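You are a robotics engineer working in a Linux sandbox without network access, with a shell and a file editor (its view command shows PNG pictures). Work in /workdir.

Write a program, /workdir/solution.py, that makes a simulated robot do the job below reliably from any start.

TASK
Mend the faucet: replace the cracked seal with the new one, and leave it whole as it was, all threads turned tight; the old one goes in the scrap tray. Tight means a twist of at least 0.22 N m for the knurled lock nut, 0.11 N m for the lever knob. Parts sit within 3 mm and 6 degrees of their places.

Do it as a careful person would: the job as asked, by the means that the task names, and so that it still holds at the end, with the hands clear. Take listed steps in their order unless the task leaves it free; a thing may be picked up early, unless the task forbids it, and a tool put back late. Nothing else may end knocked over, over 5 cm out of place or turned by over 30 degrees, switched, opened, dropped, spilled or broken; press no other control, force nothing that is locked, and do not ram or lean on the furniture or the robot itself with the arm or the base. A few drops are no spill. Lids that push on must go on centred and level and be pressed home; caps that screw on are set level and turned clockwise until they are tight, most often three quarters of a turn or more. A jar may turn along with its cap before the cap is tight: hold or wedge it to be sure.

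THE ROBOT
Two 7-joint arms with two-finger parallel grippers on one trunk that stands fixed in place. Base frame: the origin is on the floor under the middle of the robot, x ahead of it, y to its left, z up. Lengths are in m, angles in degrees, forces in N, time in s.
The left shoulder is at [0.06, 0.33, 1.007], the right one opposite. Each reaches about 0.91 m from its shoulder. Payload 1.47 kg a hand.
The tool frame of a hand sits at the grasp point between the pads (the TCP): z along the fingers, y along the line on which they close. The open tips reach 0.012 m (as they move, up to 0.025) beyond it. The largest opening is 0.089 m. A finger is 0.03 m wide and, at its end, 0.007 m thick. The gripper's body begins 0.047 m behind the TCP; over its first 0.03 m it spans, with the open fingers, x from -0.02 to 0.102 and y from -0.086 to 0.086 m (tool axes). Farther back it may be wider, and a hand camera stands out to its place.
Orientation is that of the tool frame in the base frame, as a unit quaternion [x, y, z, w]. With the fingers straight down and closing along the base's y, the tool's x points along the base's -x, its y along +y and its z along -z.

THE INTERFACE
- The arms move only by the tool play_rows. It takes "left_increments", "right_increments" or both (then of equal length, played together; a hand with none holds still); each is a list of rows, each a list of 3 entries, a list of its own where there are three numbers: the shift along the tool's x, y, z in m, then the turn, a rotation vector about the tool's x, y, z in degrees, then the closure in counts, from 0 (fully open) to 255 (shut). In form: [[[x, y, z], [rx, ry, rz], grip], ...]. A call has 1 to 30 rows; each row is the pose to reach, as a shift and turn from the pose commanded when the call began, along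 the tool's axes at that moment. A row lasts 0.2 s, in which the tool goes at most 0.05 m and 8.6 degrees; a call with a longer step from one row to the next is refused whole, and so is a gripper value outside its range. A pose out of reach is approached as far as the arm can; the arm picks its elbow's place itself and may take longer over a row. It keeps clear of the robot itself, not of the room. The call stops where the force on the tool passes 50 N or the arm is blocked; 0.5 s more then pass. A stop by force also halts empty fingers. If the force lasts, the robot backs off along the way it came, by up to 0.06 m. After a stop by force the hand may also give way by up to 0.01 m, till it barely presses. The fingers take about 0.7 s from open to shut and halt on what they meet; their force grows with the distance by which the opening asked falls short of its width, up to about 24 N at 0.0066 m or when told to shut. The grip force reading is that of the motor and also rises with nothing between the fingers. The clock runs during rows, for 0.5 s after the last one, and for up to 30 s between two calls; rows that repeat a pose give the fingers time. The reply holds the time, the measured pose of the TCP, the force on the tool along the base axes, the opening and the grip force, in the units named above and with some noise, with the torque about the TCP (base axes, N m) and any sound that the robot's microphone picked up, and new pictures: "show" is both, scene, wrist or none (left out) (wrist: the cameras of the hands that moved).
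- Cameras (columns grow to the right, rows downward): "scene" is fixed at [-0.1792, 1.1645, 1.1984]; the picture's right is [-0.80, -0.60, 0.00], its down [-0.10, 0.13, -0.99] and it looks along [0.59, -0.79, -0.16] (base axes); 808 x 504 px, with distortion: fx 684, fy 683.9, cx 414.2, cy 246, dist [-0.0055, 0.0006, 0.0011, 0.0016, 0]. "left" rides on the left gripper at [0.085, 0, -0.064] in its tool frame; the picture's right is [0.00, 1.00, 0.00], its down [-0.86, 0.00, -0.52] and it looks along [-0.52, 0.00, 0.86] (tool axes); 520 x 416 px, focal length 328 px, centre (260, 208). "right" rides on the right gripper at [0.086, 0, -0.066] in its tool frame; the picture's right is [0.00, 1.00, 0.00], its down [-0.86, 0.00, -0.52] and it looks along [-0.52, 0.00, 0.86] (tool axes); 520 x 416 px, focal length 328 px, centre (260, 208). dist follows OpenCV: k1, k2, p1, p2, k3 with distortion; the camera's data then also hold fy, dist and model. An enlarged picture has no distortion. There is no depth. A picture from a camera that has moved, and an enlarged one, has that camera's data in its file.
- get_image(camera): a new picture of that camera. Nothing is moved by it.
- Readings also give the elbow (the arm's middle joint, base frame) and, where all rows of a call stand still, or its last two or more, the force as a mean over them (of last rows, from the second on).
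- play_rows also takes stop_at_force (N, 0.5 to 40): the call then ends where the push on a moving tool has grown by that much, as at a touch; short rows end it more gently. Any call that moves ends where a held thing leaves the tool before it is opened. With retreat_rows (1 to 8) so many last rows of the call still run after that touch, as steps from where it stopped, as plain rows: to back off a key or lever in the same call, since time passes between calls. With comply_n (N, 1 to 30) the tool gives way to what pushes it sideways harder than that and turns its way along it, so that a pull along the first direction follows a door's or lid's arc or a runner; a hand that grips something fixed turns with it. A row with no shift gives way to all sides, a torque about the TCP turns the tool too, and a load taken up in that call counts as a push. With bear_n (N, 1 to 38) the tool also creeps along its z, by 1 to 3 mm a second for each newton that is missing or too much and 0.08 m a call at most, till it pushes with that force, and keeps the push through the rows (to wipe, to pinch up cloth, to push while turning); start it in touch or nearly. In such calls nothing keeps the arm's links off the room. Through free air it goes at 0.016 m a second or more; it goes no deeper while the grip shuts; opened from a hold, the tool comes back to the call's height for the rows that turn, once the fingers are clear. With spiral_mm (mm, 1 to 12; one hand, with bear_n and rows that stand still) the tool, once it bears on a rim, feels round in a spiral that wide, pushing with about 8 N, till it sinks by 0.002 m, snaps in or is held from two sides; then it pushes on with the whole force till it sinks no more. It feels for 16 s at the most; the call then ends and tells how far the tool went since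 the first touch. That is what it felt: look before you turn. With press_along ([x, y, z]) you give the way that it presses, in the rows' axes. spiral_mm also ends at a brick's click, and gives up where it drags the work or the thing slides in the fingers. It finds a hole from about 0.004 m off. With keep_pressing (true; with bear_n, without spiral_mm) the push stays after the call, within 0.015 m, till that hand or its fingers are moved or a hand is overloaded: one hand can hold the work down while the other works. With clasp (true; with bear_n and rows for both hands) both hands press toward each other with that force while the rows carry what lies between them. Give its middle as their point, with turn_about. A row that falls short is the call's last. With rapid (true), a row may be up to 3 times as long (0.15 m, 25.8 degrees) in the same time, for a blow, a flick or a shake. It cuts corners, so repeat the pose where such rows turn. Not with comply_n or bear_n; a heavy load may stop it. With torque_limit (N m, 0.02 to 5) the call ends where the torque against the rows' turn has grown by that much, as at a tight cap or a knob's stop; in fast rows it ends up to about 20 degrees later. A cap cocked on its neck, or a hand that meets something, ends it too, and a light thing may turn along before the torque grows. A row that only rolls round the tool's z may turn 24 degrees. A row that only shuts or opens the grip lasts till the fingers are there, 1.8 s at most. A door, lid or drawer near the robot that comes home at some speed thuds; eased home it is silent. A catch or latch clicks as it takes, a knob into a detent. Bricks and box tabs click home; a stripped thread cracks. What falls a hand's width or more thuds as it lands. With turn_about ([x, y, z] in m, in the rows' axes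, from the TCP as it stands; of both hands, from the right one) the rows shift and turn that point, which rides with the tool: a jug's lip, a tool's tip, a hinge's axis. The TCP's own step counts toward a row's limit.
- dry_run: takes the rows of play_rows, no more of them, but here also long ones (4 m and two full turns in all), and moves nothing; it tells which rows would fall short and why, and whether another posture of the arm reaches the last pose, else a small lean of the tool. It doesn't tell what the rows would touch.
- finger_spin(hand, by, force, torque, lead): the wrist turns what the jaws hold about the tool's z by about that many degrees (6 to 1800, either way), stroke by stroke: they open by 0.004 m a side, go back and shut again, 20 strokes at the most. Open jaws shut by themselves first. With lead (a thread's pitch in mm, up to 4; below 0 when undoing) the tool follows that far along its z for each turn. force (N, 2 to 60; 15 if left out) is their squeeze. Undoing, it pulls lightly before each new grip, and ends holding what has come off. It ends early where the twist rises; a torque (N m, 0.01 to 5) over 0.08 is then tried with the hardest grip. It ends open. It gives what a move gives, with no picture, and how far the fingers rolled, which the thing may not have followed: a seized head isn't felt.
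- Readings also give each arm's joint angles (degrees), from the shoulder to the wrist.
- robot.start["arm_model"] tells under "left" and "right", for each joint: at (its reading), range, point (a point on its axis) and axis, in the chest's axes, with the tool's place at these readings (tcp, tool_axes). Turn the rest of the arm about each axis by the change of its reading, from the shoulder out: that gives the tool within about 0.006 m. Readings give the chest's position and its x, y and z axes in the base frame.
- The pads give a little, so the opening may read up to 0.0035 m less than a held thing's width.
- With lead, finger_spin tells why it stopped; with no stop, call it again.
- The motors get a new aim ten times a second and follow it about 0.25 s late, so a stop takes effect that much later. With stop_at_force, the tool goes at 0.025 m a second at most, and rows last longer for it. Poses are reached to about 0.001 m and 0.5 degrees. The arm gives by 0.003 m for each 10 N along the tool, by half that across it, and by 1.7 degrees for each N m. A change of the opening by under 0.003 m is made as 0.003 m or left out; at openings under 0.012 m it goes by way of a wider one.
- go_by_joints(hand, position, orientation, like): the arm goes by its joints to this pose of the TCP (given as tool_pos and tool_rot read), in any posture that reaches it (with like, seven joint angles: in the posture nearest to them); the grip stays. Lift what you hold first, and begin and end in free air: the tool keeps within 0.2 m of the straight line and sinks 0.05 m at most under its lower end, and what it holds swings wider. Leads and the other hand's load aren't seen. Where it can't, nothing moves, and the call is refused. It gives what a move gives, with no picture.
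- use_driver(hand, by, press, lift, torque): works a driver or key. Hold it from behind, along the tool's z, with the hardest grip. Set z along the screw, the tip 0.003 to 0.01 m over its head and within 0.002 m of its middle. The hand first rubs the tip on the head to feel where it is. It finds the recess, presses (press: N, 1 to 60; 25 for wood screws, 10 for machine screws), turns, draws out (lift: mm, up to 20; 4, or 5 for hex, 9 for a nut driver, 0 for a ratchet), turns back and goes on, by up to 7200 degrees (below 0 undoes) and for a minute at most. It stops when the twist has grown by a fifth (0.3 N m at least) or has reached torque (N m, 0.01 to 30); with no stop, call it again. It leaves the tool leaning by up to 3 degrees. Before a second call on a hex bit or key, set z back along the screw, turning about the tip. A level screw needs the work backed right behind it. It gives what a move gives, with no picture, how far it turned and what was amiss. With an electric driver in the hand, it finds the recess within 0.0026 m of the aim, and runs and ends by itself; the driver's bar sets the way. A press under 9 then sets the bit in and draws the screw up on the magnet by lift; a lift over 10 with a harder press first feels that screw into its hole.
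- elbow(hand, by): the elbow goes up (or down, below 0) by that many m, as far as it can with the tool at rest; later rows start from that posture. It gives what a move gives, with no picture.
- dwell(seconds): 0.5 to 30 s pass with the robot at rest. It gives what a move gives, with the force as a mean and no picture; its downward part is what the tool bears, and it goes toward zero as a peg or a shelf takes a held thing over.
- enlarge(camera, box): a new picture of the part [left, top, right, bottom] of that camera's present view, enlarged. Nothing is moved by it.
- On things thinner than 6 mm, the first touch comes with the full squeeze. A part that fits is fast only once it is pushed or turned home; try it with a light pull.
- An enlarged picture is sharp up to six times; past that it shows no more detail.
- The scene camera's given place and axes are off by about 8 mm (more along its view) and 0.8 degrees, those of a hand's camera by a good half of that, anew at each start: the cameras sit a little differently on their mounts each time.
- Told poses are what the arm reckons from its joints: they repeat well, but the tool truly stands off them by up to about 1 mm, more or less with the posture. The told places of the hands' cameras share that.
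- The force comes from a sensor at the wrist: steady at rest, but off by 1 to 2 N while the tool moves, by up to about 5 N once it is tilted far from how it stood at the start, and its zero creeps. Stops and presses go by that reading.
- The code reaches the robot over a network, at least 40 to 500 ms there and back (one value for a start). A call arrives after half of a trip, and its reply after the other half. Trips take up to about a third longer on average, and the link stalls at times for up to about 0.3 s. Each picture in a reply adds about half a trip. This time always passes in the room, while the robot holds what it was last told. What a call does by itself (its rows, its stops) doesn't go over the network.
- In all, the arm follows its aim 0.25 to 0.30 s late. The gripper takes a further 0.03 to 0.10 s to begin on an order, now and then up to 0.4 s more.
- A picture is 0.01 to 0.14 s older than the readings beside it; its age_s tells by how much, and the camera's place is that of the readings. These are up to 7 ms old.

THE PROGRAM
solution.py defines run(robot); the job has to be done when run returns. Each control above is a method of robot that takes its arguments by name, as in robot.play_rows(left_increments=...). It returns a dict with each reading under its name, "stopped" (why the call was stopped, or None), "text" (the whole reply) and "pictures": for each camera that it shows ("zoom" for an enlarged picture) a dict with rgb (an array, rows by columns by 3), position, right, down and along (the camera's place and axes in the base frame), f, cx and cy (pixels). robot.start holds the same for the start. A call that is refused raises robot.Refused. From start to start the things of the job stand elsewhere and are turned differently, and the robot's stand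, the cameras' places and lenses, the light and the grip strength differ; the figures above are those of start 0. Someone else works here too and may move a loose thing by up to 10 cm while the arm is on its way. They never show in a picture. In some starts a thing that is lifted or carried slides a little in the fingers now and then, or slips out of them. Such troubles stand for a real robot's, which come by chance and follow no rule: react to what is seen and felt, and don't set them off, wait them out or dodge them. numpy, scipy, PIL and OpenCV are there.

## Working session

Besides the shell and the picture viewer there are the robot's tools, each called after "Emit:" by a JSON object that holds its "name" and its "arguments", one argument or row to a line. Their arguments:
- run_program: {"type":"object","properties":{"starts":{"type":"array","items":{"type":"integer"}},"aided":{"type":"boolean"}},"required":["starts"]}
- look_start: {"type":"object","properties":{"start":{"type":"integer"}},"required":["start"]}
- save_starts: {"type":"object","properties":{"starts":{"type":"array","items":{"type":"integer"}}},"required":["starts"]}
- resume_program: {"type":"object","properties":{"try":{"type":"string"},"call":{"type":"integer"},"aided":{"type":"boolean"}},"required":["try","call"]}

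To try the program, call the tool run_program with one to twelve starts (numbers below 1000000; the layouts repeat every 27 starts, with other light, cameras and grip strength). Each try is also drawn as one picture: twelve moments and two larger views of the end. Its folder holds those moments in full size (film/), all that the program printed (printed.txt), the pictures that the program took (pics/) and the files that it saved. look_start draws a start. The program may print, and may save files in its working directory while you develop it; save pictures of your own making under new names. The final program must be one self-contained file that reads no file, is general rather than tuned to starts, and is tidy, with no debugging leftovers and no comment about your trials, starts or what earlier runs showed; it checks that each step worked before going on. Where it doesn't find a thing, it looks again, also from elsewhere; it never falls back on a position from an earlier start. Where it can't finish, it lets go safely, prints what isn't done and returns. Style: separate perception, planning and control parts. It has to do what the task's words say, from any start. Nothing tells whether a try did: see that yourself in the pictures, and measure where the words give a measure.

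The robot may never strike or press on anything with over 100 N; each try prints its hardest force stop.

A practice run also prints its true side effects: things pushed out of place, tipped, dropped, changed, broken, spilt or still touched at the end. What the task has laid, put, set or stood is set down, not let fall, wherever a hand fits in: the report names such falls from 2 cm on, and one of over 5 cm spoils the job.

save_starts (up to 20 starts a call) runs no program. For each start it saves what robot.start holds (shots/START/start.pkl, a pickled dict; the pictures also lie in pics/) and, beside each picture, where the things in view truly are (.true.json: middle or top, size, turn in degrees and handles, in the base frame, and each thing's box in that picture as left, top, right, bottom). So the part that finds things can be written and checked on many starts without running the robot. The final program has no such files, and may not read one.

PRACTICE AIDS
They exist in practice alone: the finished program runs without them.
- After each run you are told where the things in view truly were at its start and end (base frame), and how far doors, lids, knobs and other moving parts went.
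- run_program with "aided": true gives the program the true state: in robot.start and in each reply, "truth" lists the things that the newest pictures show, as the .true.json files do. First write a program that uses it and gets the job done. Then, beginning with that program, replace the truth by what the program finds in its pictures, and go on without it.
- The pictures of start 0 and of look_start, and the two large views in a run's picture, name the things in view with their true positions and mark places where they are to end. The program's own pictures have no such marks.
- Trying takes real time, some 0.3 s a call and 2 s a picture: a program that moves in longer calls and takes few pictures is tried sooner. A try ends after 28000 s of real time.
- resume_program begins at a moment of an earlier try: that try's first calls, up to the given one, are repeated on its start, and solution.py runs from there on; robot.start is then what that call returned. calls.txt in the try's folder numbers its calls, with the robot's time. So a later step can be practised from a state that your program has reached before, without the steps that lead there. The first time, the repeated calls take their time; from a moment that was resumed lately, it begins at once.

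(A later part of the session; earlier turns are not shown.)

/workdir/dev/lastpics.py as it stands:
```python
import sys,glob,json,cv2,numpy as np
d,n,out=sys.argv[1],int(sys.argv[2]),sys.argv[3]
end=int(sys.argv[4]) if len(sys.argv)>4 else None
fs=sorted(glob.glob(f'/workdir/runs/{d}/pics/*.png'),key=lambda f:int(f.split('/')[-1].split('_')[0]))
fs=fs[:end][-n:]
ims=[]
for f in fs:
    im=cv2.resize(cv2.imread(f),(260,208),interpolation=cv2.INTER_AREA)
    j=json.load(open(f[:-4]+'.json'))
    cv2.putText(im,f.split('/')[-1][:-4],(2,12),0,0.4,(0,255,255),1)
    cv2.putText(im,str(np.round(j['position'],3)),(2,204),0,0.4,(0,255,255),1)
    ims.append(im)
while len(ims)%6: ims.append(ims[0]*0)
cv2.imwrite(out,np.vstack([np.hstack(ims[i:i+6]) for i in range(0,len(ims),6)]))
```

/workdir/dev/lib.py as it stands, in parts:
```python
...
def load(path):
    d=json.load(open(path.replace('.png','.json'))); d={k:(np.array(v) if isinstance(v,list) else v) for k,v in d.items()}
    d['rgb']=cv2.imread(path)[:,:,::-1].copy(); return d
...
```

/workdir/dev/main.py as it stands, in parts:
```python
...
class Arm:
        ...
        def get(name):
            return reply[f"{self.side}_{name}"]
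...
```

Emit:
{"name": "run_program", "arguments": {
  "starts": [4000,4001,4002,4003,4004,4005,4006,4007,4008,4009,4010,4011]
}}

```text
start 4000: the program ran to its end; ended at 1629 s after 745 calls; force stops 0; side effects: none; picture: runs/075_start4000/film.png
truly, at the start (base frame, m): new seal middle [0.733, -0.009, 0.744], turned 0.0 degrees; swivel spout middle [0.641, 0.288, 0.868], turned -70.0 degrees; blue top seal middle [0.67, 0.21, 0.871], turned -90.0 degrees; glide ring middle [0.67, 0.21, 0.88], turned -90.0 degrees; dome cover middle [0.67, 0.21, 0.905], turned -90.0 degrees; faucet lever middle [0.67, 0.179, 0.923], turned -90.0 degrees; knurled lock nut middle [0.67, 0.21, 0.891], turned -90.0 degrees; lever knob middle [0.67, 0.21, 0.943], turned -90.0 degrees; cracked seal middle [0.67, 0.21, 0.812], turned -90.0 degrees; scrap tray top [0.557, 0.014, 0.743], turned -149.0 degrees
truly, at the end (base frame, m): new seal middle [0.67, 0.21, 0.813], turned 23.0 degrees; swivel spout middle [0.641, 0.288, 0.868], turned -70.0 degrees; blue top seal middle [0.67, 0.209, 0.871], turned -91.0 degrees; glide ring middle [0.67, 0.209, 0.88], turned -58.0 degrees; dome cover middle [0.67, 0.211, 0.905], turned -103.0 degrees; faucet lever middle [0.671, 0.179, 0.923], turned -89.0 degrees; knurled lock nut middle [0.67, 0.21, 0.891], turned 21.0 degrees; lever knob middle [0.67, 0.21, 0.943], turned -149.0 degrees; cracked seal middle [0.558, 0.017, 0.748], turned 138.0 degrees; scrap tray top [0.557, 0.014, 0.743], turned -149.0 degrees; scrap tray middle [0.557, 0.014, 0.754], turned -149.0 degrees; faucet leaflet middle [0.925, 0.05, 0.873], turned -104.0 degrees; cabinet floor panel middle [0.605, -0.522, 0.749], turned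 -90.0 degrees
The faucet is mended.
calls 745 pics 81 sim 1629.1 real 1648 cpu 31

start 4001: the program ran to its end; ended at 1434 s after 740 calls; force stops 0; side effects: none; picture: runs/075_start4001/film.png
truly, at the start (base frame, m): new seal middle [0.489, 0.139, 0.744], turned -39.0 degrees; swivel spout middle [0.641, 0.188, 0.868], turned -70.0 degrees; blue top seal middle [0.67, 0.11, 0.871], turned -90.0 degrees; glide ring middle [0.67, 0.11, 0.88], turned -90.0 degrees; dome cover middle [0.67, 0.11, 0.905], turned -90.0 degrees; faucet lever middle [0.67, 0.079, 0.923], turned -90.0 degrees; knurled lock nut middle [0.67, 0.11, 0.891], turned -90.0 degrees; lever knob middle [0.67, 0.11, 0.943], turned -90.0 degrees; cracked seal middle [0.67, 0.11, 0.812], turned -90.0 degrees; scrap tray top [0.645, -0.175, 0.743], turned -90.0 degrees
truly, at the end (base frame, m): new seal middle [0.669, 0.111, 0.812], turned 14.0 degrees; swivel spout middle [0.642, 0.188, 0.868], turned -70.0 degrees; blue top seal middle [0.67, 0.109, 0.871], turned -91.0 degrees; glide ring middle [0.67, 0.109, 0.88], turned -90.0 degrees; dome cover middle [0.67, 0.11, 0.905], turned -73.0 degrees; faucet lever middle [0.671, 0.079, 0.923], turned -89.0 degrees; knurled lock nut middle [0.67, 0.11, 0.891], turned 29.0 degrees; lever knob middle [0.67, 0.11, 0.943], turned 28.0 degrees; cracked seal middle [0.645, -0.174, 0.748], turned 163.0 degrees; scrap tray top [0.645, -0.175, 0.743], turned -90.0 degrees; leg socket middle [0.51, -0.397, 0.762], turned 0.0 degrees; cabinet floor panel middle [0.605, -0.622, 0.749], turned -90.0 degrees; scrap tray middle [0.645, -0.175, 0.754], turned -90.0 degrees
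The faucet is mended.
calls 740 pics 79 sim 1434.2 real 1520 cpu 28

start 4002: the program ran to its end; ended at 1813 s after 780 calls; force stops 0; side effects: none; picture: runs/075_start4002/film.png
truly, at the start (base frame, m): new seal middle [0.603, 0.048, 0.744], turned -57.0 degrees; swivel spout middle [0.641, 0.238, 0.868], turned -70.0 degrees; blue top seal middle [0.67, 0.16, 0.871], turned -90.0 degrees; glide ring middle [0.67, 0.16, 0.88], turned -90.0 degrees; dome cover middle [0.67, 0.16, 0.905], turned -90.0 degrees; faucet lever middle [0.67, 0.129, 0.923], turned -90.0 degrees; knurled lock nut middle [0.67, 0.16, 0.891], turned -90.0 degrees; lever knob middle [0.67, 0.16, 0.943], turned -90.0 degrees; cracked seal middle [0.67, 0.16, 0.812], turned -90.0 degrees; scrap tray top [0.612, -0.07, 0.743], turned -13.0 degrees
truly, at the end (base frame, m): new seal middle [0.67, 0.16, 0.812], turned 101.0 degrees; swivel spout middle [0.643, 0.239, 0.868], turned -72.0 degrees; blue top seal middle [0.67, 0.16, 0.871], turned -92.0 degrees; glide ring middle [0.67, 0.159, 0.88], turned -90.0 degrees; dome cover middle [0.67, 0.159, 0.905], turned -106.0 degrees; faucet lever middle [0.67, 0.129, 0.923], turned -89.0 degrees; knurled lock nut middle [0.67, 0.16, 0.891], turned 30.0 degrees; lever knob middle [0.67, 0.16, 0.943], turned -148.0 degrees; cracked seal middle [0.611, -0.069, 0.748], turned -126.0 degrees; scrap tray top [0.612, -0.07, 0.743], turned -13.0 degrees; scrap tray middle [0.612, -0.07, 0.754], turned -13.0 degrees; cabinet floor panel middle [0.605, -0.572, 0.749], turned -90.0 degrees; faucet leaflet middle [0.922, -0.03, 0.873], turned -93.0 degrees; leg socket middle [0.51, -0.347, 0.762], turned 0.0 degrees
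The faucet is mended.
calls 780 pics 84 sim 1812.7 real 1817 cpu 35

start 4003: the program ran to its end; ended at 1621 s after 834 calls; force stops 0; side effects: none; picture: runs/075_start4003/film.png
truly, at the start (base frame, m): new seal middle [0.607, 0.193, 0.744], turned -171.0 degrees; swivel spout middle [0.641, 0.138, 0.868], turned -70.0 degrees; blue top seal middle [0.67, 0.06, 0.871], turned -90.0 degrees; glide ring middle [0.67, 0.06, 0.88], turned -90.0 degrees; dome cover middle [0.67, 0.06, 0.905], turned -90.0 degrees; faucet lever middle [0.67, 0.029, 0.923], turned -90.0 degrees; knurled lock nut middle [0.67, 0.06, 0.891], turned -90.0 degrees; lever knob middle [0.67, 0.06, 0.943], turned -90.0 degrees; cracked seal middle [0.67, 0.06, 0.812], turned -90.0 degrees; scrap tray top [0.645, -0.225, 0.743], turned -90.0 degrees
truly, at the end (base frame, m): new seal middle [0.669, 0.061, 0.812], turned 146.0 degrees; swivel spout middle [0.641, 0.138, 0.868], turned -70.0 degrees; blue top seal middle [0.67, 0.059, 0.871], turned -91.0 degrees; glide ring middle [0.67, 0.059, 0.88], turned -90.0 degrees; dome cover middle [0.67, 0.06, 0.905], turned -90.0 degrees; faucet lever middle [0.67, 0.029, 0.923], turned -90.0 degrees; knurled lock nut middle [0.67, 0.06, 0.891], turned 43.0 degrees; lever knob middle [0.67, 0.06, 0.943], turned -149.0 degrees; cracked seal middle [0.644, -0.223, 0.748], turned -161.0 degrees; scrap tray top [0.645, -0.225, 0.743], turned -90.0 degrees; leg socket middle [0.51, -0.447, 0.762], turned 0.0 degrees; cabinet floor panel middle [0.605, -0.672, 0.749], turned -90.0 degrees; leg socket middle [0.51, -0.365, 0.762], turned 0.0 degrees; leg socket middle [0.612, -0.447, 0.762], turned 0.0 degrees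; scrap tray middle [0.645, -0.225, 0.754], turned -90.0 degrees
The faucet is mended.
calls 834 pics 81 sim 1620.8 real 1727 cpu 30

start 4004: the program ran to its end; ended at 1471 s after 722 calls; force stops 0; side effects: none; picture: runs/075_start4004/film.png
truly, at the start (base frame, m): new seal middle [0.71, -0.048, 0.744], turned -90.0 degrees; swivel spout middle [0.641, 0.238, 0.868], turned -70.0 degrees; blue top seal middle [0.67, 0.16, 0.871], turned -90.0 degrees; glide ring middle [0.67, 0.16, 0.88], turned -90.0 degrees; dome cover middle [0.67, 0.16, 0.905], turned -90.0 degrees; faucet lever middle [0.67, 0.129, 0.923], turned -90.0 degrees; knurled lock nut middle [0.67, 0.16, 0.891], turned -90.0 degrees; lever knob middle [0.67, 0.16, 0.943], turned -90.0 degrees; cracked seal middle [0.67, 0.16, 0.812], turned -90.0 degrees; scrap tray top [0.594, -0.009, 0.743], turned 15.0 degrees
truly, at the end (base frame, m): new seal middle [0.669, 0.16, 0.813], turned 39.0 degrees; swivel spout middle [0.64, 0.237, 0.868], turned -69.0 degrees; blue top seal middle [0.67, 0.159, 0.871], turned -88.0 degrees; glide ring middle [0.67, 0.159, 0.88], turned -88.0 degrees; dome cover middle [0.67, 0.16, 0.905], turned -90.0 degrees; faucet lever middle [0.67, 0.128, 0.923], turned -90.0 degrees; knurled lock nut middle [0.67, 0.16, 0.891], turned 27.0 degrees; lever knob middle [0.67, 0.16, 0.943], turned -150.0 degrees; cracked seal middle [0.593, -0.01, 0.748], turned -111.0 degrees; scrap tray top [0.594, -0.009, 0.743], turned 15.0 degrees; scrap tray middle [0.594, -0.009, 0.754], turned 15.0 degrees; cabinet floor panel middle [0.605, -0.572, 0.749], turned -90.0 degrees; leg socket middle [0.51, -0.347, 0.762], turned 0.0 degrees
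The faucet is mended.
calls 722 pics 79 sim 1470.7 real 1484 cpu 30

start 4005: the program ran to its end; ended at 1607 s after 706 calls; force stops 0; side effects: none; picture: runs/075_start4005/film.png
truly, at the start (base frame, m): new seal middle [0.569, 0.147, 0.744], turned 104.0 degrees; swivel spout middle [0.641, 0.338, 0.868], turned -70.0 degrees; blue top seal middle [0.67, 0.26, 0.871], turned -90.0 degrees; glide ring middle [0.67, 0.26, 0.88], turned -90.0 degrees; dome cover middle [0.67, 0.26, 0.905], turned -90.0 degrees; faucet lever middle [0.67, 0.229, 0.923], turned -90.0 degrees; knurled lock nut middle [0.67, 0.26, 0.891], turned -90.0 degrees; lever knob middle [0.67, 0.26, 0.943], turned -90.0 degrees; cracked seal middle [0.67, 0.26, 0.812], turned -90.0 degrees; scrap tray top [0.645, -0.025, 0.743], turned -90.0 degrees
truly, at the end (base frame, m): new seal middle [0.669, 0.26, 0.813], turned 140.0 degrees; swivel spout middle [0.641, 0.338, 0.868], turned -70.0 degrees; blue top seal middle [0.67, 0.259, 0.871], turned -90.0 degrees; glide ring middle [0.67, 0.259, 0.88], turned -106.0 degrees; dome cover middle [0.67, 0.26, 0.905], turned -91.0 degrees; faucet lever middle [0.671, 0.229, 0.923], turned -88.0 degrees; knurled lock nut middle [0.67, 0.26, 0.891], turned 12.0 degrees; lever knob middle [0.67, 0.26, 0.943], turned -134.0 degrees; cracked seal middle [0.644, -0.026, 0.748], turned -124.0 degrees; scrap tray top [0.645, -0.025, 0.743], turned -90.0 degrees; faucet leaflet middle [0.913, 0.093, 0.873], turned -80.0 degrees; scrap tray middle [0.645, -0.025, 0.754], turned -90.0 degrees; cabinet floor panel middle [0.605, -0.472, 0.749], turned -90.0 degrees
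The faucet is mended.
calls 706 pics 76 sim 1606.8 real 1665 cpu 27

start 4006: the program ran to its end; ended at 1525 s after 721 calls; force stops 0; side effects: none; picture: runs/075_start4006/film.png
truly, at the start (base frame, m): new seal middle [0.485, 0.031, 0.744], turned 54.0 degrees; swivel spout middle [0.641, 0.188, 0.868], turned -70.0 degrees; blue top seal middle [0.67, 0.11, 0.871], turned -90.0 degrees; glide ring middle [0.67, 0.11, 0.88], turned -90.0 degrees; dome cover middle [0.67, 0.11, 0.905], turned -90.0 degrees; faucet lever middle [0.67, 0.079, 0.923], turned -90.0 degrees; knurled lock nut middle [0.67, 0.11, 0.891], turned -90.0 degrees; lever knob middle [0.67, 0.11, 0.943], turned -90.0 degrees; cracked seal middle [0.67, 0.11, 0.812], turned -90.0 degrees; scrap tray top [0.691, -0.057, 0.743], turned -16.0 degrees
truly, at the end (base frame, m): new seal middle [0.67, 0.11, 0.812], turned 123.0 degrees; swivel spout middle [0.641, 0.188, 0.868], turned -70.0 degrees; blue top seal middle [0.669, 0.11, 0.871], turned -82.0 degrees; glide ring middle [0.67, 0.109, 0.88], turned -92.0 degrees; dome cover middle [0.67, 0.11, 0.905], turned -90.0 degrees; faucet lever middle [0.671, 0.078, 0.923], turned -89.0 degrees; knurled lock nut middle [0.67, 0.11, 0.891], turned 32.0 degrees; lever knob middle [0.67, 0.11, 0.943], turned -151.0 degrees; cracked seal middle [0.691, -0.058, 0.748], turned -123.0 degrees; scrap tray top [0.692, -0.058, 0.743], turned -16.0 degrees; scrap tray middle [0.692, -0.058, 0.754], turned -16.0 degrees; leg socket middle [0.51, -0.397, 0.762], turned 0.0 degrees; cabinet floor panel middle [0.605, -0.622, 0.749], turned -90.0 degrees
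The faucet is mended.
calls 721 pics 75 sim 1524.8 real 1529 cpu 28

start 4007: the program ran to its end; ended at 1598 s after 659 calls; force stops 0; side effects: none; picture: runs/075_start4007/film.png
truly, at the start (base frame, m): new seal middle [0.654, 0.322, 0.744], turned -169.0 degrees; swivel spout middle [0.641, 0.288, 0.868], turned -70.0 degrees; blue top seal middle [0.67, 0.21, 0.871], turned -90.0 degrees; glide ring middle [0.67, 0.21, 0.88], turned -90.0 degrees; dome cover middle [0.67, 0.21, 0.905], turned -90.0 degrees; faucet lever middle [0.67, 0.179, 0.923], turned -90.0 degrees; knurled lock nut middle [0.67, 0.21, 0.891], turned -90.0 degrees; lever knob middle [0.67, 0.21, 0.943], turned -90.0 degrees; cracked seal middle [0.67, 0.21, 0.812], turned -90.0 degrees; scrap tray top [0.581, 0.002, 0.743], turned -148.0 degrees; scrap tray middle [0.581, 0.002, 0.754], turned -148.0 degrees; leg socket middle [0.51, -0.215, 0.762], turned 0.0 degrees; leg socket middle [0.612, -0.215, 0.762], turned 0.0 degrees
truly, at the end (base frame, m): new seal middle [0.67, 0.211, 0.812], turned 147.0 degrees; swivel spout middle [0.642, 0.288, 0.868], turned -71.0 degrees; blue top seal middle [0.67, 0.209, 0.871], turned -93.0 degrees; glide ring middle [0.67, 0.209, 0.88], turned -91.0 degrees; dome cover middle [0.67, 0.21, 0.905], turned -101.0 degrees; faucet lever middle [0.671, 0.178, 0.923], turned -89.0 degrees; knurled lock nut middle [0.67, 0.21, 0.891], turned 19.0 degrees; lever knob middle [0.67, 0.21, 0.943], turned -149.0 degrees; cracked seal middle [0.582, 0.006, 0.748], turned 139.0 degrees; scrap tray top [0.581, 0.002, 0.743], turned -148.0 degrees; scrap tray middle [0.581, 0.002, 0.754], turned -148.0 degrees; cabinet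 floor panel middle [0.605, -0.522, 0.749], turned -90.0 degrees
The faucet is mended.
calls 659 pics 75 sim 1598.1 real 1580 cpu 28

start 4008: the program ran to its end; ended at 1464 s after 749 calls; force stops 0; side effects: none; picture: runs/075_start4008/film.png
truly, at the start (base frame, m): new seal middle [0.728, -0.046, 0.744], turned 178.0 degrees; swivel spout middle [0.641, 0.188, 0.868], turned -70.0 degrees; blue top seal middle [0.67, 0.11, 0.871], turned -90.0 degrees; glide ring middle [0.67, 0.11, 0.88], turned -90.0 degrees; dome cover middle [0.67, 0.11, 0.905], turned -90.0 degrees; faucet lever middle [0.67, 0.079, 0.923], turned -90.0 degrees; knurled lock nut middle [0.67, 0.11, 0.891], turned -90.0 degrees; lever knob middle [0.67, 0.11, 0.943], turned -90.0 degrees; cracked seal middle [0.67, 0.11, 0.812], turned -90.0 degrees; scrap tray top [0.573, -0.082, 0.743], turned 80.0 degrees
truly, at the end (base frame, m): new seal middle [0.669, 0.111, 0.813], turned -77.0 degrees; swivel spout middle [0.641, 0.188, 0.868], turned -69.0 degrees; blue top seal middle [0.67, 0.109, 0.871], turned -90.0 degrees; glide ring middle [0.67, 0.109, 0.88], turned -89.0 degrees; dome cover middle [0.67, 0.11, 0.905], turned -105.0 degrees; faucet lever middle [0.67, 0.079, 0.923], turned -90.0 degrees; knurled lock nut middle [0.67, 0.11, 0.891], turned 41.0 degrees; lever knob middle [0.67, 0.11, 0.943], turned -151.0 degrees; cracked seal middle [0.572, -0.084, 0.748], turned -114.0 degrees; scrap tray top [0.573, -0.082, 0.743], turned 80.0 degrees; scrap tray middle [0.573, -0.082, 0.754], turned 80.0 degrees; leg socket middle [0.51, -0.397, 0.762], turned 0.0 degrees; cabinet floor panel middle [0.605, -0.622, 0.749], turned -90.0 degrees
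The faucet is mended.
calls 749 pics 85 sim 1464.4 real 1499 cpu 32

start 4009: the program ran to its end; ended at 1115 s after 648 calls; force stops 0; side effects: none; picture: runs/075_start4009/film.png
truly, at the start (base frame, m): new seal middle [0.579, 0.13, 0.744], turned 75.0 degrees; swivel spout middle [0.568, 0.269, 0.868], turned -25.0 degrees; blue top seal middle [0.644, 0.233, 0.871], turned -45.0 degrees; glide ring middle [0.644, 0.233, 0.88], turned -45.0 degrees; dome cover middle [0.644, 0.233, 0.905], turned -45.0 degrees; faucet lever middle [0.666, 0.211, 0.923], turned -45.0 degrees; knurled lock nut middle [0.644, 0.233, 0.891], turned -45.0 degrees; lever knob middle [0.644, 0.233, 0.943], turned -45.0 degrees; cracked seal middle [0.644, 0.233, 0.812], turned -45.0 degrees; scrap tray top [0.827, 0.014, 0.743], turned -45.0 degrees
truly, at the end (base frame, m): new seal middle [0.644, 0.232, 0.882], turned 176.0 degrees; swivel spout middle [0.612, 0.49, 0.802], turned -95.0 degrees; glide ring middle [0.524, 0.497, 0.744], turned -7.0 degrees; dome cover middle [0.475, 0.162, 0.747], turned -58.0 degrees; faucet lever middle [0.663, 0.035, 0.751], turned -26.0 degrees; knurled lock nut middle [0.7, 0.481, 0.746], turned 74.0 degrees; lever knob middle [0.716, 0.369, 0.75], turned -122.0 degrees; cracked seal middle [0.812, 0.014, 0.748], turned -86.0 degrees; scrap tray top [0.827, 0.014, 0.743], turned -45.0 degrees; scrap tray middle [0.827, 0.014, 0.754], turned -45.0 degrees; faucet leaflet middle [1.022, 0.279, 0.873], turned -55.0 degrees
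Stopped: the new seal does not go down to its seat. Not done: fit the new seal; put back the spout and its top seal; put back the glide ring; put back the knurled lock nut; put back the dome cover; put back the faucet lever; put back the lever knob; take the hand clear.
calls 648 pics 44 sim 1115.1 real 1129 cpu 18

start 4010: the program ran to its end; ended at 1617 s after 717 calls; force stops 0; side effects: none; picture: runs/075_start4010/film.png
truly, at the start (base frame, m): new seal middle [0.485, 0.059, 0.744], turned 28.0 degrees; swivel spout middle [0.641, 0.138, 0.868], turned -70.0 degrees; blue top seal middle [0.67, 0.06, 0.871], turned -90.0 degrees; glide ring middle [0.67, 0.06, 0.88], turned -90.0 degrees; dome cover middle [0.67, 0.06, 0.905], turned -90.0 degrees; faucet lever middle [0.67, 0.029, 0.923], turned -90.0 degrees; knurled lock nut middle [0.67, 0.06, 0.891], turned -90.0 degrees; lever knob middle [0.67, 0.06, 0.943], turned -90.0 degrees; cracked seal middle [0.67, 0.06, 0.812], turned -90.0 degrees; scrap tray top [0.542, -0.115, 0.743], turned 76.0 degrees; scrap tray middle [0.542, -0.115, 0.754], turned 76.0 degrees
truly, at the end (base frame, m): new seal middle [0.67, 0.06, 0.812], turned 96.0 degrees; swivel spout middle [0.642, 0.138, 0.868], turned -70.0 degrees; blue top seal middle [0.67, 0.06, 0.871], turned -91.0 degrees; glide ring middle [0.67, 0.059, 0.88], turned -105.0 degrees; dome cover middle [0.67, 0.06, 0.905], turned -89.0 degrees; faucet lever middle [0.67, 0.029, 0.923], turned -91.0 degrees; knurled lock nut middle [0.67, 0.06, 0.891], turned 36.0 degrees; lever knob middle [0.67, 0.06, 0.943], turned -169.0 degrees; cracked seal middle [0.542, -0.114, 0.748], turned 146.0 degrees; scrap tray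 top [0.542, -0.115, 0.743], turned 76.0 degrees; scrap tray middle [0.542, -0.115, 0.754], turned 76.0 degrees; faucet leaflet middle [0.916, -0.084, 0.873], turned -96.0 degrees; leg socket middle [0.51, -0.447, 0.762], turned 0.0 degrees; cabinet floor panel middle [0.605, -0.672, 0.749], turned -90.0 degrees; leg socket middle [0.51, -0.365, 0.762], turned 0.0 degrees; leg socket middle [0.612, -0.447, 0.762], turned 0.0 degrees
The faucet is mended.
calls 717 pics 78 sim 1616.8 real 1601 cpu 29

start 4011: the program ran to its end; ended at 342 s after 202 calls; force stops 0; side effects: none; picture: runs/075_start4011/film.png
truly, at the start (base frame, m): new seal middle [0.687, 0.191, 0.744], turned -164.0 degrees; swivel spout middle [0.568, 0.127, 0.868], turned -25.0 degrees; blue top seal middle [0.643, 0.092, 0.871], turned -45.0 degrees; glide ring middle [0.643, 0.092, 0.88], turned -45.0 degrees; dome cover middle [0.643, 0.092, 0.905], turned -45.0 degrees; faucet lever middle [0.666, 0.07, 0.923], turned -45.0 degrees; knurled lock nut middle [0.643, 0.092, 0.891], turned -45.0 degrees; lever knob middle [0.643, 0.092, 0.943], turned -45.0 degrees; cracked seal middle [0.643, 0.092, 0.812], turned -45.0 degrees; scrap tray top [0.827, -0.127, 0.743], turned -45.0 degrees
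truly, at the end (base frame, m): new seal middle [0.687, 0.191, 0.744], turned -164.0 degrees; swivel spout middle [0.568, 0.127, 0.868], turned -25.0 degrees; faucet lever middle [0.472, -0.009, 0.751], turned -67.0 degrees; lever knob middle [0.54, -0.012, 0.75], turned -144.0 degrees; scrap tray top [0.827, -0.127, 0.743], turned -45.0 degrees; scrap tray middle [0.827, -0.127, 0.754], turned -45.0 degrees; leg socket middle [0.831, -0.322, 0.762], turned 45.0 degrees; leg socket middle [0.903, -0.25, 0.762], turned 45.0 degrees; faucet leaflet middle [0.916, 0.209, 0.873], turned -38.0 degrees; toe kick clip middle [0.983, -0.174, 0.75], turned -57.0 degrees
Stopped: the arm does not reach its goal. Not done: take off the dome cover; take off the knurled lock nut; take off the glide ring; set the spout and its top seal on the peg; put the cracked seal in the scrap tray; fit the new seal; put back the spout and its top seal; put back the glide ring; put back the knurled lock nut; put back the dome cover; put back the faucet lever; put back the lever knob; take the hand clear.
calls 202 pics 17 sim 342.1 real 297 cpu 7
```

```bash
cd /workdir/runs && awk '/===== fit the new seal/{f=1} f{print}' 075_start4009/trace.txt | cut -c1-190 | head -70
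```

```text
[355 662s] ===== fit the new seal
[364 676s] at [0.6363 0.2263 0.9945] [45.8 30.1  0.3] [ 35.4  12.5 -18.3 104.2 -28.8  53.6  78.9]
[367 680s] post [ 0.525  -0.3327  0.    ] 0.5618
[376 696s] at [0.58   0.1323 0.8242] [ 9.2  0.2 -0.1] [ 28.2  26.3  -8.2 106.9   5.   46.9  26.6]
[377 696s] lying new seal <[0.5794 0.1305 0.7407] yaw 0.0 lean 0.0> 0.6721 [-0.4061 -0.1183 -1.2289]
[381 703s] table touch -0.03701 True
[384 707s] grip new seal 0.0377 0.1 [-0.5  0.5  0.4]
[390 720s] at [0.5794 0.1311 0.8233] [-125.9   -0.3    0. ] [  6.5  27.1  16.1 106.6 -10.2  47.6 -98. ]
[391 720s] lying new seal <[0.5794 0.1305 0.7407] yaw 0.0 lean 0.0> 0 [ 0.0801  0.0153 -0.1288]
[395 728s] at [0.5826 0.1649 0.9704] [-96.   31.   -0.1] [  -9.6   14.9   17.4  102.9   29.3   65.4 -101.8]
[396 728s] lying new seal <[0.502  0.1047 0.7407] yaw 0.0 lean 0.0> 0.7766 [-0.3382 -0.0984 -1.1077]
[397 728s] forms new seal <[0.502  0.1047 0.7407] yaw 0.0 lean 0.0> [0.71] <[0.5011 0.1044 0.7407] yaw 0.0 lean 0.0>
[400 736s] at [0.5126 0.0921 0.8352] [-41.9  -0.2  -0.2] [ 10.   18.7  18.6 117.2  -8.1  45.5  -8.5]
[401 736s] forms new seal <[0.5011 0.1044 0.7407] yaw 0.0 lean 0.0> [0.72] <[0.5008 0.1038 0.7407] yaw 0.0 lean 0.0>
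[404 740s] at [0.5007 0.1042 0.8239] [-57.1  -0.    0.3] [  7.3  17.3  20.5 121.8  -9.3  42.2 -23.3]
[405 740s] lying new seal <[0.5007 0.1035 0.7407] yaw 0.0 lean 0.0> 0.7148 [-0.3498 -0.0882 -1.1003]
[408 746s] table touch 0.06299 True
[410 748s] grip new seal 0.0392 2.5 [-0.6  0.   1.2]
[411 748s] held new seal [ 0.0004 -0.      0.024 ] change [ 0.4294 -0.0048  1.3621] [-0.   0.2  0. ] 0.5628 world <[0.5012 0.1033 0.7421] yaw -57.2 lean 0.2>
[413 750s] held new seal [ 0.0003 -0.      0.0241] change [0.2906 0.0111 1.2604] [0.  0.3 0. ] 0.6318 world <[0.5007 0.1037 0.7916] yaw -57.1 lean 0.3>
      STOP[414] stopped in row 6 (left hand): the held thing left the tool; the commanded pose is now the measured one
[419 764s] at [0.6434 0.2333 0.985 ] [45.7  0.   0.4] [ 5.  24.   5.8 82.4 -2.7 74.2 56.8]
[420 764s] held new seal [0.0014 0.     0.0266] change [ 1.4069 -0.0115 -1.2099] [-0.  -0.8 -0. ] 0.6536 world <[0.6443 0.2344 0.9584] yaw 45.7 lean 0.8>
[421 769s] new seal at thread [0.6439 0.2331 0.9165] 0.0377 stopped in row 18 (l
[422 771s] side [0.6487 0.239  0.9167] 
[423 772s] shoulder [0.6486 0.2388 0.9163] stopped in row 3 (le
[426 779s] grip new seal 0.0519 23.8 [-3.   1.9  2.3]
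[431 789s] new seal in [0. 0. 0.] [ -0.1886   1.3746 -11.0224] [3.6 0.4 2.8]
[437 799s] new seal in [0.8 0.  0. ] [ -0.0886   1.0746 -11.6224] [4.3 0.6 3.7]
[442 808s] new seal in [-0.8  0.   0. ] [ -0.1886   1.0746 -11.6224] [ 5.9 -0.1  3.3]
[446 816s] new seal in [0.  0.8 0. ] [ -0.3886   1.1746 -11.4224] [ 6.  -1.4  2.9]
[451 824s] new seal in [-0.  -0.8  0. ] [ 0.0114  1.0746 -0.7224] [3.6 0.5 3.1]
[453 826s] new seal down [ 0.4114 -0.2254 79.6776] [ 5.3 -1.1  1.6]
[455 829s] new seal down [ 2.8114 -0.4254 72.8776] [ 4.8 -1.8  1.9]
[457 831s] new seal down [ 2.6114 -0.9254 71.6776] [ 2.4 -1.1  1. ]
[459 833s] new seal down [ 2.7114 -0.7254 71.5776] [ 1.8 -0.8  2.5]
[461 836s] new seal down [ 2.8114 -0.7254 71.7776] [ 4.7 -1.4  2.6]
[468 846s] pressed 62.58 [-1.7  2.5  3.4] stopped in row 8 (le
[477 858s] grip new seal 0.0512 23.9 [-2.6  2.   1.6]
[482 866s] new seal in [0. 0. 0.] [ 0.9114  7.0746 -1.7224] [ 7.2 -4.2 -5.8]
[484 870s] new seal in [0.8 0.  0. ] [ 0.0114  5.9746 -1.9224] [ 7.7 -3.5 -6.4]
[486 873s] new seal in [-0.8  0.   0. ] [-0.1886  5.6746 -2.3224] [ 7.3 -3.6 -5.9]
[490 880s] new seal in [0.  0.8 0. ] [-0.3886  5.3746 -2.4224] [11.  -4.1 -5. ]
[494 886s] new seal in [-0.  -0.8  0. ] [-0.5886  5.2746 -2.1224] [  8.8  -4.2 -11.5]
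[497 890s] new seal down [-0.4886  5.1746 78.9776] [  4.9  -3.  -10.3]
[499 892s] new seal down [-0.2886  5.3746 78.9776] [  8.1  -3.8 -10.5]
[501 895s] new seal down [-0.1886  5.3746 78.9776] [ 4.8 -3.  -9.7]
[503 897s] new seal down [ 0.3114  5.1746 79.1776] [ 8.5 -3.9 -9.8]
[505 899s] new seal down [ 0.3114  5.1746 79.1776] [ 4.4 -3.1 -8.4]
[512 910s] pressed 63.38 [0.  2.2 2.4] stopped in row 10 (l
[518 919s] grip new seal 0.0517 24.3 [1.  1.3 1.4]
[523 927s] new seal in [0. 0. 0.] [ 0.4114 -0.3254 -2.8224] [1.3 1.4 1. ]
[527 933s] new seal in [0.8 0.  0. ] [-0.9886  4.5746 -2.4224] [-8.   6.   5.6]
[530 938s] new seal in [-0.8  0.   0. ] [-0.7886  4.7746 -2.3224] [-3.9  2.7  3. ]
[534 944s] new seal in [0.  0.8 0. ] [-0.6886  4.7746 -2.0224] [-0.3  2.5  0.1]
[537 950s] new seal in [-0.  -0.8  0. ] [-0.7886  4.7746 -2.1224] [0.3 3.2 1.1]
[541 955s] new seal down [-0.8886  4.7746 78.7776] [0.  2.7 0.5]
[543 957s] new seal down [-0.8886  4.7746 78.6776] [-2.9  1.9  1.1]
[545 960s] new seal down [-0.9886  4.8746 78.6776] [1.2 0.1 0.5]
[547 962s] new seal down [-0.8886  4.7746 78.6776] [ 1.6 -0.2  0.4]
[549 964s] new seal down [-0.8886  4.7746 78.6776] [-1.2 -0.1  1.3]
[555 973s] pressed 63.18 [ 1.4  3.2 -0.3] stopped in row 9 (le
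      STOP[556] stopped in row 3 (left hand): the held thing left the tool; the commanded pose is now the measured one
[561 982s] grip new seal 0.0512 23.9 [ 2.5 -1.   1.2]
[566 990s] new seal in [0. 0. 0.] [-3.1886  2.5746 -2.8224] [-10.1   3.7   7.7]
[569 995s] new seal in [0.8 0.  0. ] [-3.0886  2.5746 -2.7224] [-2.2  4.3  2. ]
[572 1000s] new seal in [-0.8  0.   0. ] [-3.0886  2.4746 -2.7224] [-2.9  4.4 -1. ]
[575 1005s] new seal in [0.  0.8 0. ] [-3.0886  2.5746 -2.7224] [-3.6  5.1 -0.6]
[578 1010s] new seal in [-0.  -0.8  0. ] [-3.0886  2.5746 -2.6224] [-1.4  3.1 -0.1]
[582 1015s] new seal down [-3.0886  2.5746 78.3776] [-3.2  0.4 -8. ]
```

```bash
cd /workdir/runs && awk '/===== take off the faucet lever/{f=1} f{print}' 075_start4011/trace.txt | cut -c1-220 | head -70; cd ../dev; python3 lastpics.py ../runs/075_start4011 6 /tmp/m1.png;  python3 lastpics.py ../runs/075_start4009 6 /tmp/m2.png
```

```text
[145 254s] ===== take off the faucet lever
[146 255s] elbow [ 167.7  -53.6 -115.6   94.5  -52.2   66.5   30.2]
[150 260s] elbow [ 171.2  -37.5 -115.8   81.2  -33.6   81.7   19.7]
[153 265s] elbow [ 169.   -45.2 -121.    65.5  -37.3   87.5   -6.1]
[155 267s] at [0.6431 0.0923 0.9947] [-46.7   0.1   0. ] [ 171.5  -42.5 -127.3   65.9  -32.7   85.7   -8.4]
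[157 271s] grip faucet lever 0.0387 26 [ 0.1  0.  -0.1]
[158 274s] sloped 0.03947 0.1974
[158 274s] elbow [ 170.2  -43.6 -125.5   67.6  -34.3   84.5   -7.4]
[160 276s] elbow [ 171.6  -43.  -126.6   65.   -33.2   86.5   -8.2]
[162 278s] elbow [ 166.5  -37.8 -122.2   75.9  -31.5   82.9   -8.4]
[166 285s] at [0.46   0.0197 0.8431] [-67.8   0.4  -0.2] [ 158.7  -33.8 -114.9  116.5  -38.1   54.2   -3.9]
[167 285s] park faucet lever <[0.4593 0.02   0.7408] yaw -67.8 lean 0.0> 0
[169 290s] down [ 0.1263 -0.3876  0.4   ]
[173 293s] lying faucet lever <[0.4593 0.0195 0.7408] yaw -66.7 lean 0.0> 0.5266 [-0.2397 -0.2418 -0.1631]
[173 293s] ===== take off the dome cover
[174 295s] elbow [ 158.7  -37.8 -114.6  116.5  -43.4   54.3   -0.5]
[178 301s] elbow [ 150.6  -16.9 -105.3  105.3  -17.4   70.4  -17. ]
[180 304s] elbow [ 171.   -43.6 -125.3   65.3  -34.3   86.7   16.6]
[181 305s] at [0.643  0.0917 0.9953] [-22.4   0.   -0. ] [ 173.8  -40.9 -131.9   65.8  -29.3   84.9   14.4]
[183 311s] grip dome cover 0.0497 25.8 [ 0.   0.1 -0.1]
[184 314s] sloped 0.0408 0.204
[184 314s] elbow [ 169.3  -44.6 -123.6   67.6  -35.9   85.    18. ]
[186 316s] elbow [ 173.2  -42.3 -128.2   62.7  -31.9   88.1   15.1]
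[188 319s] elbow [ 174.7  -44.  -123.1   62.8  -35.6   89.5   16.9]
```

```bash
cd /workdir/runs && head -75 075_start4011/trace.txt | grep -vE "pull|grip lever" | cut -c1-200; cd ../dev; python3 - <<'EOF'
import pickle,numpy as np
S=pickle.load(open('../runs/075_start4011/log.pkl','rb'))
m=S['log'][0][2]['arm_model']['left']; print(m['range'], m['at'])
for i,(n,k,r) in enumerate(S['log']):
    if i<62 or i>184:
        print(i,n,r.get('left_tool_pos'),r.get('left_joint angles'),r.get('left_elbow'),(r.get('stopped') or '')[:40])
EOF
```

```text
[7 10s] dot score 0.001506
[11 15s] dot score 0.3909
[11 15s] dot fit 0.336 0.8859
[14 18s] dot score 0.3538
[14 18s] dot fit 0.3479 0.8872
[17 26s] dot score 0.3173
[17 26s] dot fit 0.792 0.9801
[20 31s] dot score 0.3064
[20 31s] dot fit 0.7789 0.9982
[23 36s] dot score 0.3579
[23 36s] dot fit 0.785 0.9744
[26 42s] dot score 0.2201
[26 42s] dot fit 0.772 0.9562
[27 43s] mount [-2.5188 -3.5277  0.146 ] [ 0.0172 -0.0744 -0.3287] dot [0.6432 0.0921 0.9565] res [ 0.2  1.2  0.3 -0.5 -0.1 -0.4 -0.4 -0.3 -0.4  0.5  0.6 -0. ]
[34 61s] mount [-2.924  -3.1627  3.4556] [ 0.0728 -0.3318 -0.1451] dot [0.6433 0.092  0.9544] res [-0.1  1.7  0.5  0.  -0.1 -0.8 -0.5 -0.2 -0.3 -0.   0.6  0.2]
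[37 64s] yaws -44.48 0.3323 155.4 0.6463 -46.61 0.516 [0.2655 0.2047 0.    ]
[44 75s] tray (113.19419860839844, 120.97054290771484) <[ 0.8236 -0.1259  0.7408] yaw 45.2 lean 0.0> 0.6316
[44 75s] new seal <[0.6845 0.1944 0.7408] yaw 0.0 lean 0.0> 0.7032
[44 75s] ===== take off the lever knob
[45 79s] elbow [116.3 -53.3 -82.5  83.  -27.3  83.5 -58.2]
[48 83s] elbow [ 130.2  -19.5 -127.6   88.8   16.1   75.8  -87. ]
[51 89s] elbow [175.1 -57.  -93.4  43.3 -64.2 110.9 -70.1]
[54 92s] at [0.6431 0.0914 0.9953] [-112.2    0.1    0.1] [163.9 -60.  -94.7  63.1 -61.   99.2 -64. ]
[129 231s] free after 12
[130 232s] sloped 0.02938 0.1469
[130 232s] elbow [ 165.9  -49.2 -113.7   66.9  -44.1   88.7  110.9]
[132 235s] elbow [ 172.3  -42.3 -128.2   64.9  -32.2   86.3  105.5]
[134 238s] elbow [ 170.   -42.  -122.2   69.2  -34.6   86.1   89.8]
[138 245s] at [ 0.539  -0.0108  0.8446] [-35.4   0.4  -0.5] [ 166.9  -51.6 -114.6   94.3  -49.9   67.5   29.1]
[139 245s] park lever knob <[ 0.5393 -0.012   0.7408] yaw -35.5 lean 0.0> 0.02
[141 250s] down [ 0.0488 -0.5994  0.1   ]
[145 254s] lying lever knob <[ 0.5398 -0.0124  0.7408] yaw -35.4 lean 0.0> 0.4419 None
[145 254s] ===== take off the faucet lever
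[146 255s] elbow [ 167.7  -53.6 -115.6   94.5  -52.2   66.5   30.2]
[150 260s] elbow [ 171.2  -37.5 -115.8   81.2  -33.6   81.7   19.7]
[153 265s] elbow [ 169.   -45.2 -121.    65.5  -37.3   87.5   -6.1]
[155 267s] at [0.6431 0.0923 0.9947] [-46.7   0.1   0. ] [ 171.5  -42.5 -127.3   65.9  -32.7   85.7   -8.4]
[157 271s] grip faucet lever 0.0387 26 [ 0.1  0.  -0.1]
[158 274s] sloped 0.03947 0.1974
[158 274s] elbow [ 170.2  -43.6 -125.5   67.6  -34.3   84.5   -7.4]
[160 276s] elbow [ 171.6  -43.  -126.6   65.   -33.2   86.5   -8.2]
[162 278s] elbow [ 166.5  -37.8 -122.2   75.9  -31.5   82.9   -8.4]
[166 285s] at [0.46   0.0197 0.8431] [-67.8   0.4  -0.2] [ 158.7  -33.8 -114.9  116.5  -38.1   54.2   -3.9]
[167 285s] park faucet lever <[0.4593 0.02   0.7408] yaw -67.8 lean 0.0> 0
[169 290s] down [ 0.1263 -0.3876  0.4   ]
[173 293s] lying faucet lever <[0.4593 0.0195 0.7408] yaw -66.7 lean 0.0> 0.5266 [-0.2397 -0.2418 -0.1631]
[173 293s] ===== take off the dome cover
[174 295s] elbow [ 158.7  -37.8 -114.6  116.5  -43.4   54.3   -0.5]
[178 301s] elbow [ 150.6  -16.9 -105.3  105.3  -17.4   70.4  -17. ]
[180 304s] elbow [ 171.   -43.6 -125.3   65.3  -34.3   86.7   16.6]
[181 305s] at [0.643  0.0917 0.9953] [-22.4   0.   -0. ] [ 173.8  -40.9 -131.9   65.8  -29.3   84.9   14.4]
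[[-175.0, 175.0], [-116.0, 118.0], [-175.0, 175.0], [-3.0, 181.0], [-175.0, 175.0], [-95.0, 178.0], [-175.0, 175.0]] [71.14, -33.19, -27.68, 107.39, -15.1, 102.2, -135.88]
0 start [0.3413, 0.192, 1.1768] [71.1, -33.2, -27.7, 107.4, -15.1, 102.2, -135.9] [0.0439, 0.4532, 1.278] 
1 get_image None None None 
2 go_by_joints [0.3413, 0.1919, 1.1768] [71.1, -33.2, -27.7, 107.4, -15.1, 102.2, -135.9] [0.0439, 0.4532, 1.278] 
3 go_by_joints [0.6331, 0.1041, 1.0734] [31.2, 4.7, -10.0, 106.2, 1.6, 38.1, -1.0] [0.1289, 0.2992, 1.295] 
4 get_image None None None 
5 play_rows [0.6495, 0.1962, 1.0329] [24.3, 4.3, -12.9, 113.1, 11.5, 32.4, -18.0] [0.131, 0.311, 1.295] 
6 play_rows [0.6496, 0.1966, 1.0318] [24.3, 4.5, -12.9, 112.8, 10.9, 32.9, -17.5] [0.1322, 0.31, 1.295] 
7 enlarge None None None 
8 play_rows [0.5938, 0.0455, 1.036] [34.5, 8.5, -6.0, 102.9, -2.8, 46.7, 8.8] [0.1411, 0.281, 1.289] 
9 play_rows [0.5949, 0.047, 1.0373] [34.4, 8.5, -6.1, 102.8, -2.7, 46.8, 8.6] [0.1411, 0.281, 1.289] 
10 play_rows [0.5945, 0.0467, 1.0361] [34.2, 8.5, -6.0, 102.8, -2.1, 46.8, 8.0] [0.142, 0.2812, 1.2887] 
11 enlarge None None None 
12 play_rows [0.5429, 0.1535, 1.0247] [30.1, -15.3, -10.4, 141.0, -4.3, 14.1, 1.3] [0.0411, 0.3519, 1.3031] 
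13 play_rows [0.5435, 0.1522, 1.0245] [30.2, -15.0, -10.3, 140.7, -4.3, 14.2, 1.4] [0.0418, 0.3509, 1.303] 
14 enlarge None None None 
15 play_rows [0.6448, 0.088, 0.9958] [39.1, 36.2, -26.8, 65.0, 15.3, 82.2, -136.8] [0.239, 0.2152, 1.2162] 
16 play_rows [0.6447, 0.088, 0.9958] [39.1, 36.2, -26.8, 65.0, 15.3, 82.2, -136.7] [0.239, 0.2152, 1.2162] 
17 enlarge None None None 
18 play_rows [0.6449, 0.0874, 0.9964] [45.9, 39.2, -39.6, 64.3, 24.2, 84.2, -56.1] [0.235, 0.1981, 1.2081] 
19 play_rows [0.6448, 0.088, 0.9705] [46.9, 39.1, -39.1, 69.0, 24.1, 79.9, -56.7] [0.2322, 0.1949, 1.209] 
20 enlarge None None None 
21 play_rows [0.6449, 0.0884, 0.9967] [45.5, 38.8, -38.8, 64.6, 23.5, 83.9, -55.9] [0.2348, 0.199, 1.21] 
22 play_rows [0.645, 0.0884, 0.9964] [52.9, 43.8, -53.9, 64.3, 33.9, 86.7, 29.8] [0.23, 0.176, 1.197] 
23 enlarge None None None 
24 play_rows [0.6453, 0.0882, 0.997] [56.7, 49.8, -66.6, 62.7, 44.6, 91.4, 110.5] [0.231, 0.1579, 1.18] 
25 play_rows [0.6455, 0.0882, 0.9719] [58.5, 50.4, -66.1, 67.1, 44.9, 87.7, 109.4] [0.2261, 0.151, 1.177] 
26 enlarge None None None 
27 play_rows [0.645, 0.088, 0.9965] [56.8, 49.4, -65.9, 63.1, 44.0, 91.0, 110.6] [0.23, 0.159, 1.1812] 
28 play_rows [0.6434, 0.0925, 0.9964] [50.6, 41.0, -48.2, 65.5, 29.1, 85.0, -13.6] [0.2289, 0.186, 1.2052] 
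29 play_rows [0.6433, 0.0924, 0.9964] [50.6, 41.0, -48.2, 65.5, 29.1, 85.0, -13.5] [0.2289, 0.186, 1.2052] 
30 play_rows [0.6433, 0.0924, 0.9783] [51.5, 41.0, -47.8, 68.8, 29.1, 82.1, -13.9] [0.227, 0.1829, 1.2049] stopped in row 22 (left hand): the force
31 play_rows [0.6431, 0.0919, 0.9966] [50.4, 40.6, -47.5, 65.7, 28.6, 84.8, -13.3] [0.2289, 0.1872, 1.2061] 
32 play_rows [0.6437, 0.0931, 0.9953] [50.3, 40.8, -47.5, 65.8, 28.7, 84.7, -13.4] [0.2289, 0.1872, 1.2061] 
33 play_rows [0.6429, 0.0922, 0.9963] [50.4, 40.7, -47.5, 65.8, 28.6, 84.8, -13.3] [0.2289, 0.1872, 1.2061] 
34 play_rows [0.6429, 0.0922, 0.9963] [50.4, 40.7, -47.5, 65.8, 28.6, 84.8, -13.3] [0.2289, 0.1872, 1.2061] 
35 play_rows [0.6087, 0.1019, 1.1022] [83.1, 0.0, -60.4, 106.8, -0.7, 42.5, 1.4] [0.1082, 0.3101, 1.3] 
36 play_rows [0.6092, 0.1023, 1.1031] [83.0, -0.4, -60.3, 107.1, -1.0, 41.9, 1.6] [0.1078, 0.312, 1.3001] 
37 get_image None None None 
38 play_rows [0.5107, -0.0283, 1.1034] [95.1, 6.5, -50.7, 98.3, -23.1, 60.6, 63.3] [0.0949, 0.26, 1.2942] 
39 play_rows [0.5093, -0.0295, 1.1031] [95.1, 6.5, -50.5, 98.2, -23.1, 60.7, 63.3] [0.0941, 0.26, 1.294] 
40 get_image None None None 
41 play_rows [0.6146, 0.2744, 1.1018] [116.9, -53.2, -82.8, 82.6, -27.4, 83.9, -58.1] [0.2112, 0.5121, 1.1881] 
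42 play_rows [0.615, 0.2762, 1.1036] [116.9, -53.1, -82.8, 82.3, -27.3, 84.1, -58.1] [0.2112, 0.5121, 1.1881] 
43 play_rows [0.614, 0.2757, 1.1034] [116.3, -53.2, -82.5, 83.0, -27.3, 83.5, -58.1] [0.2089, 0.5142, 1.188] 
44 get_image None None None 
45 play_rows [0.6145, 0.2756, 1.1035] [116.3, -53.3, -82.5, 83.0, -27.3, 83.5, -58.2] [0.2089, 0.5142, 1.188] 
46 elbow [0.6146, 0.2747, 1.1038] [132.0, -19.4, -128.8, 83.7, 16.2, 80.2, -85.2] [0.1759, 0.3981, 1.2721] 
47 play_rows [0.6146, 0.2758, 1.0723] [130.2, -19.5, -127.6, 89.0, 16.1, 75.7, -87.1] [0.174, 0.4009, 1.2719] 
48 play_rows [0.6143, 0.2756, 1.0736] [130.2, -19.5, -127.6, 88.8, 16.1, 75.8, -87.0] [0.1738, 0.401, 1.2729] 
49 elbow [0.6142, 0.2752, 1.0731] [148.4, -14.9, -150.7, 88.4, 24.4, 78.1, -92.3] [0.175, 0.3709, 1.278] 
50 play_rows [0.6429, 0.0925, 1.0732] [175.1, -57.0, -93.4, 43.3, -64.2, 110.9, -70.1] [0.311, 0.2991, 1.1639] 
51 play_rows [0.6429, 0.0924, 1.0731] [175.1, -57.0, -93.4, 43.3, -64.2, 110.9, -70.1] [0.311, 0.2991, 1.1639] 
52 elbow [0.6425, 0.092, 1.0725] [174.8, -55.7, -96.7, 44.1, -61.0, 109.4, -70.4] [0.3089, 0.2999, 1.167] 
53 play_rows [0.6426, 0.0925, 0.9949] [163.6, -60.0, -94.6, 63.5, -60.9, 99.1, -63.9] [0.32, 0.352, 1.1499] 
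54 play_rows [0.6431, 0.0914, 0.9953] [163.9, -60.0, -94.7, 63.1, -61.0, 99.2, -64.0] [0.321, 0.3511, 1.15] 
55 play_rows [0.6437, 0.0921, 0.962] [161.3, -62.1, -95.3, 68.4, -62.1, 95.4, -62.5] [0.324, 0.3639, 1.1403] 
56 play_rows [0.6437, 0.0917, 0.9619] [161.3, -62.1, -95.3, 68.5, -62.1, 95.3, -62.4] [0.324, 0.3639, 1.1403] 
57 play_rows [0.6434, 0.0913, 0.9622] [165.8, -48.3, -117.1, 70.1, -41.9, 84.5, 110.7] [0.2991, 0.3421, 1.184] 
58 play_rows [0.6434, 0.0913, 0.9622] [165.8, -48.3, -117.1, 70.2, -42.0, 84.5, 110.8] [0.2991, 0.3421, 1.184] stopped in row 6 (left hand): the force 
59 play_rows [0.6435, 0.0912, 0.9622] [165.9, -48.4, -117.1, 70.0, -42.0, 84.6, 110.8] [0.2991, 0.3421, 1.184] 
60 play_rows [0.6424, 0.0923, 0.9622] [161.4, -62.0, -95.4, 68.3, -61.8, 95.6, -62.4] [0.324, 0.364, 1.1399] 
61 play_rows [0.6424, 0.0922, 0.9624] [161.4, -61.9, -95.5, 68.3, -61.8, 95.6, -62.2] [0.3241, 0.3631, 1.1401] 
185 elbow [0.6437, 0.0921, 0.9807] [172.7, -41.3, -131.4, 68.2, -29.9, 82.8, 15.4] [0.2829, 0.319, 1.2039] 
186 play_rows [0.6436, 0.0916, 1.0099] [173.2, -42.3, -128.2, 62.7, -31.9, 88.1, 15.1] [0.2849, 0.3151, 1.202] 
187 elbow [0.6436, 0.0919, 1.0099] [173.1, -42.3, -128.2, 62.8, -31.9, 88.1, 15.1] [0.2849, 0.3151, 1.202] 
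188 play_rows [0.6253, 0.0548, 1.0108] [174.7, -44.0, -123.1, 62.8, -35.6, 89.5, 16.9] [0.287, 0.3069, 1.198] 
189 elbow [0.6253, 0.0556, 1.0108] [174.6, -44.0, -123.2, 62.8, -35.5, 89.5, 16.9] [0.287, 0.3069, 1.198] 
190 play_rows [0.5736, -0.0563, 0.8813] [175.4, -75.2, -89.9, 72.0, -76.2, 94.6, 31.2] [0.3471, 0.3001, 1.0821] 
191 play_rows [0.5726, -0.0572, 0.8792] [175.4, -75.3, -90.1, 72.2, -76.2, 94.4, 31.3] [0.3469, 0.2999, 1.081] 
192 play_rows [0.5718, -0.0581, 0.877] [175.4, -75.5, -90.2, 72.5, -76.3, 94.2, 31.4] [0.3471, 0.301, 1.0801] 
193 play_rows [0.5719, -0.0592, 0.8748] [175.6, -75.6, -90.4, 72.3, -76.4, 94.0, 31.5] [0.347, 0.2989, 1.079] 
194 play_rows [0.5706, -0.0606, 0.8736] [175.6, -75.9, -90.3, 72.3, -76.2, 93.8, 31.5] [0.3471, 0.3, 1.0781] 
195 play_rows [0.5708, -0.0618, 0.8713] [175.2, -77.1, -89.1, 73.0, -77.9, 94.0, 31.4] [0.3488, 0.301, 1.073] 
196 play_rows [0.5703, -0.0622, 0.8702] [175.2, -77.1, -89.2, 73.1, -77.9, 93.9, 31.6] [0.3488, 0.301, 1.073] 
197 play_rows [0.5704, -0.0622, 0.8677] [175.2, -77.3, -89.3, 73.2, -78.0, 93.7, 31.6] [0.349, 0.3019, 1.072] 
198 play_rows [0.5703, -0.0625, 0.7659] [174.1, -85.1, -95.2, 76.7, -84.0, 85.4, 33.0] [0.3561, 0.308, 1.0269] stopped in row 23 (left hand): the force
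199 play_rows [0.5703, -0.0625, 0.7659] [174.1, -85.1, -95.2, 76.7, -84.0, 85.4, 33.0] [0.3561, 0.308, 1.0269] 
200 play_rows [0.5716, -0.0612, 0.8779] [175.5, -73.3, -93.0, 72.6, -73.3, 91.6, 31.1] [0.3449, 0.3001, 1.0879] 
201 play_rows [0.5713, -0.0614, 0.8779] [175.4, -73.4, -92.9, 72.7, -73.3, 91.6, 31.1] [0.3449, 0.3001, 1.0879] 
202 play_rows [0.5714, -0.0614, 0.878] [175.5, -73.4, -92.9, 72.6, -73.3, 91.6, 31.1] [0.3449, 0.3001, 1.0879] 
```

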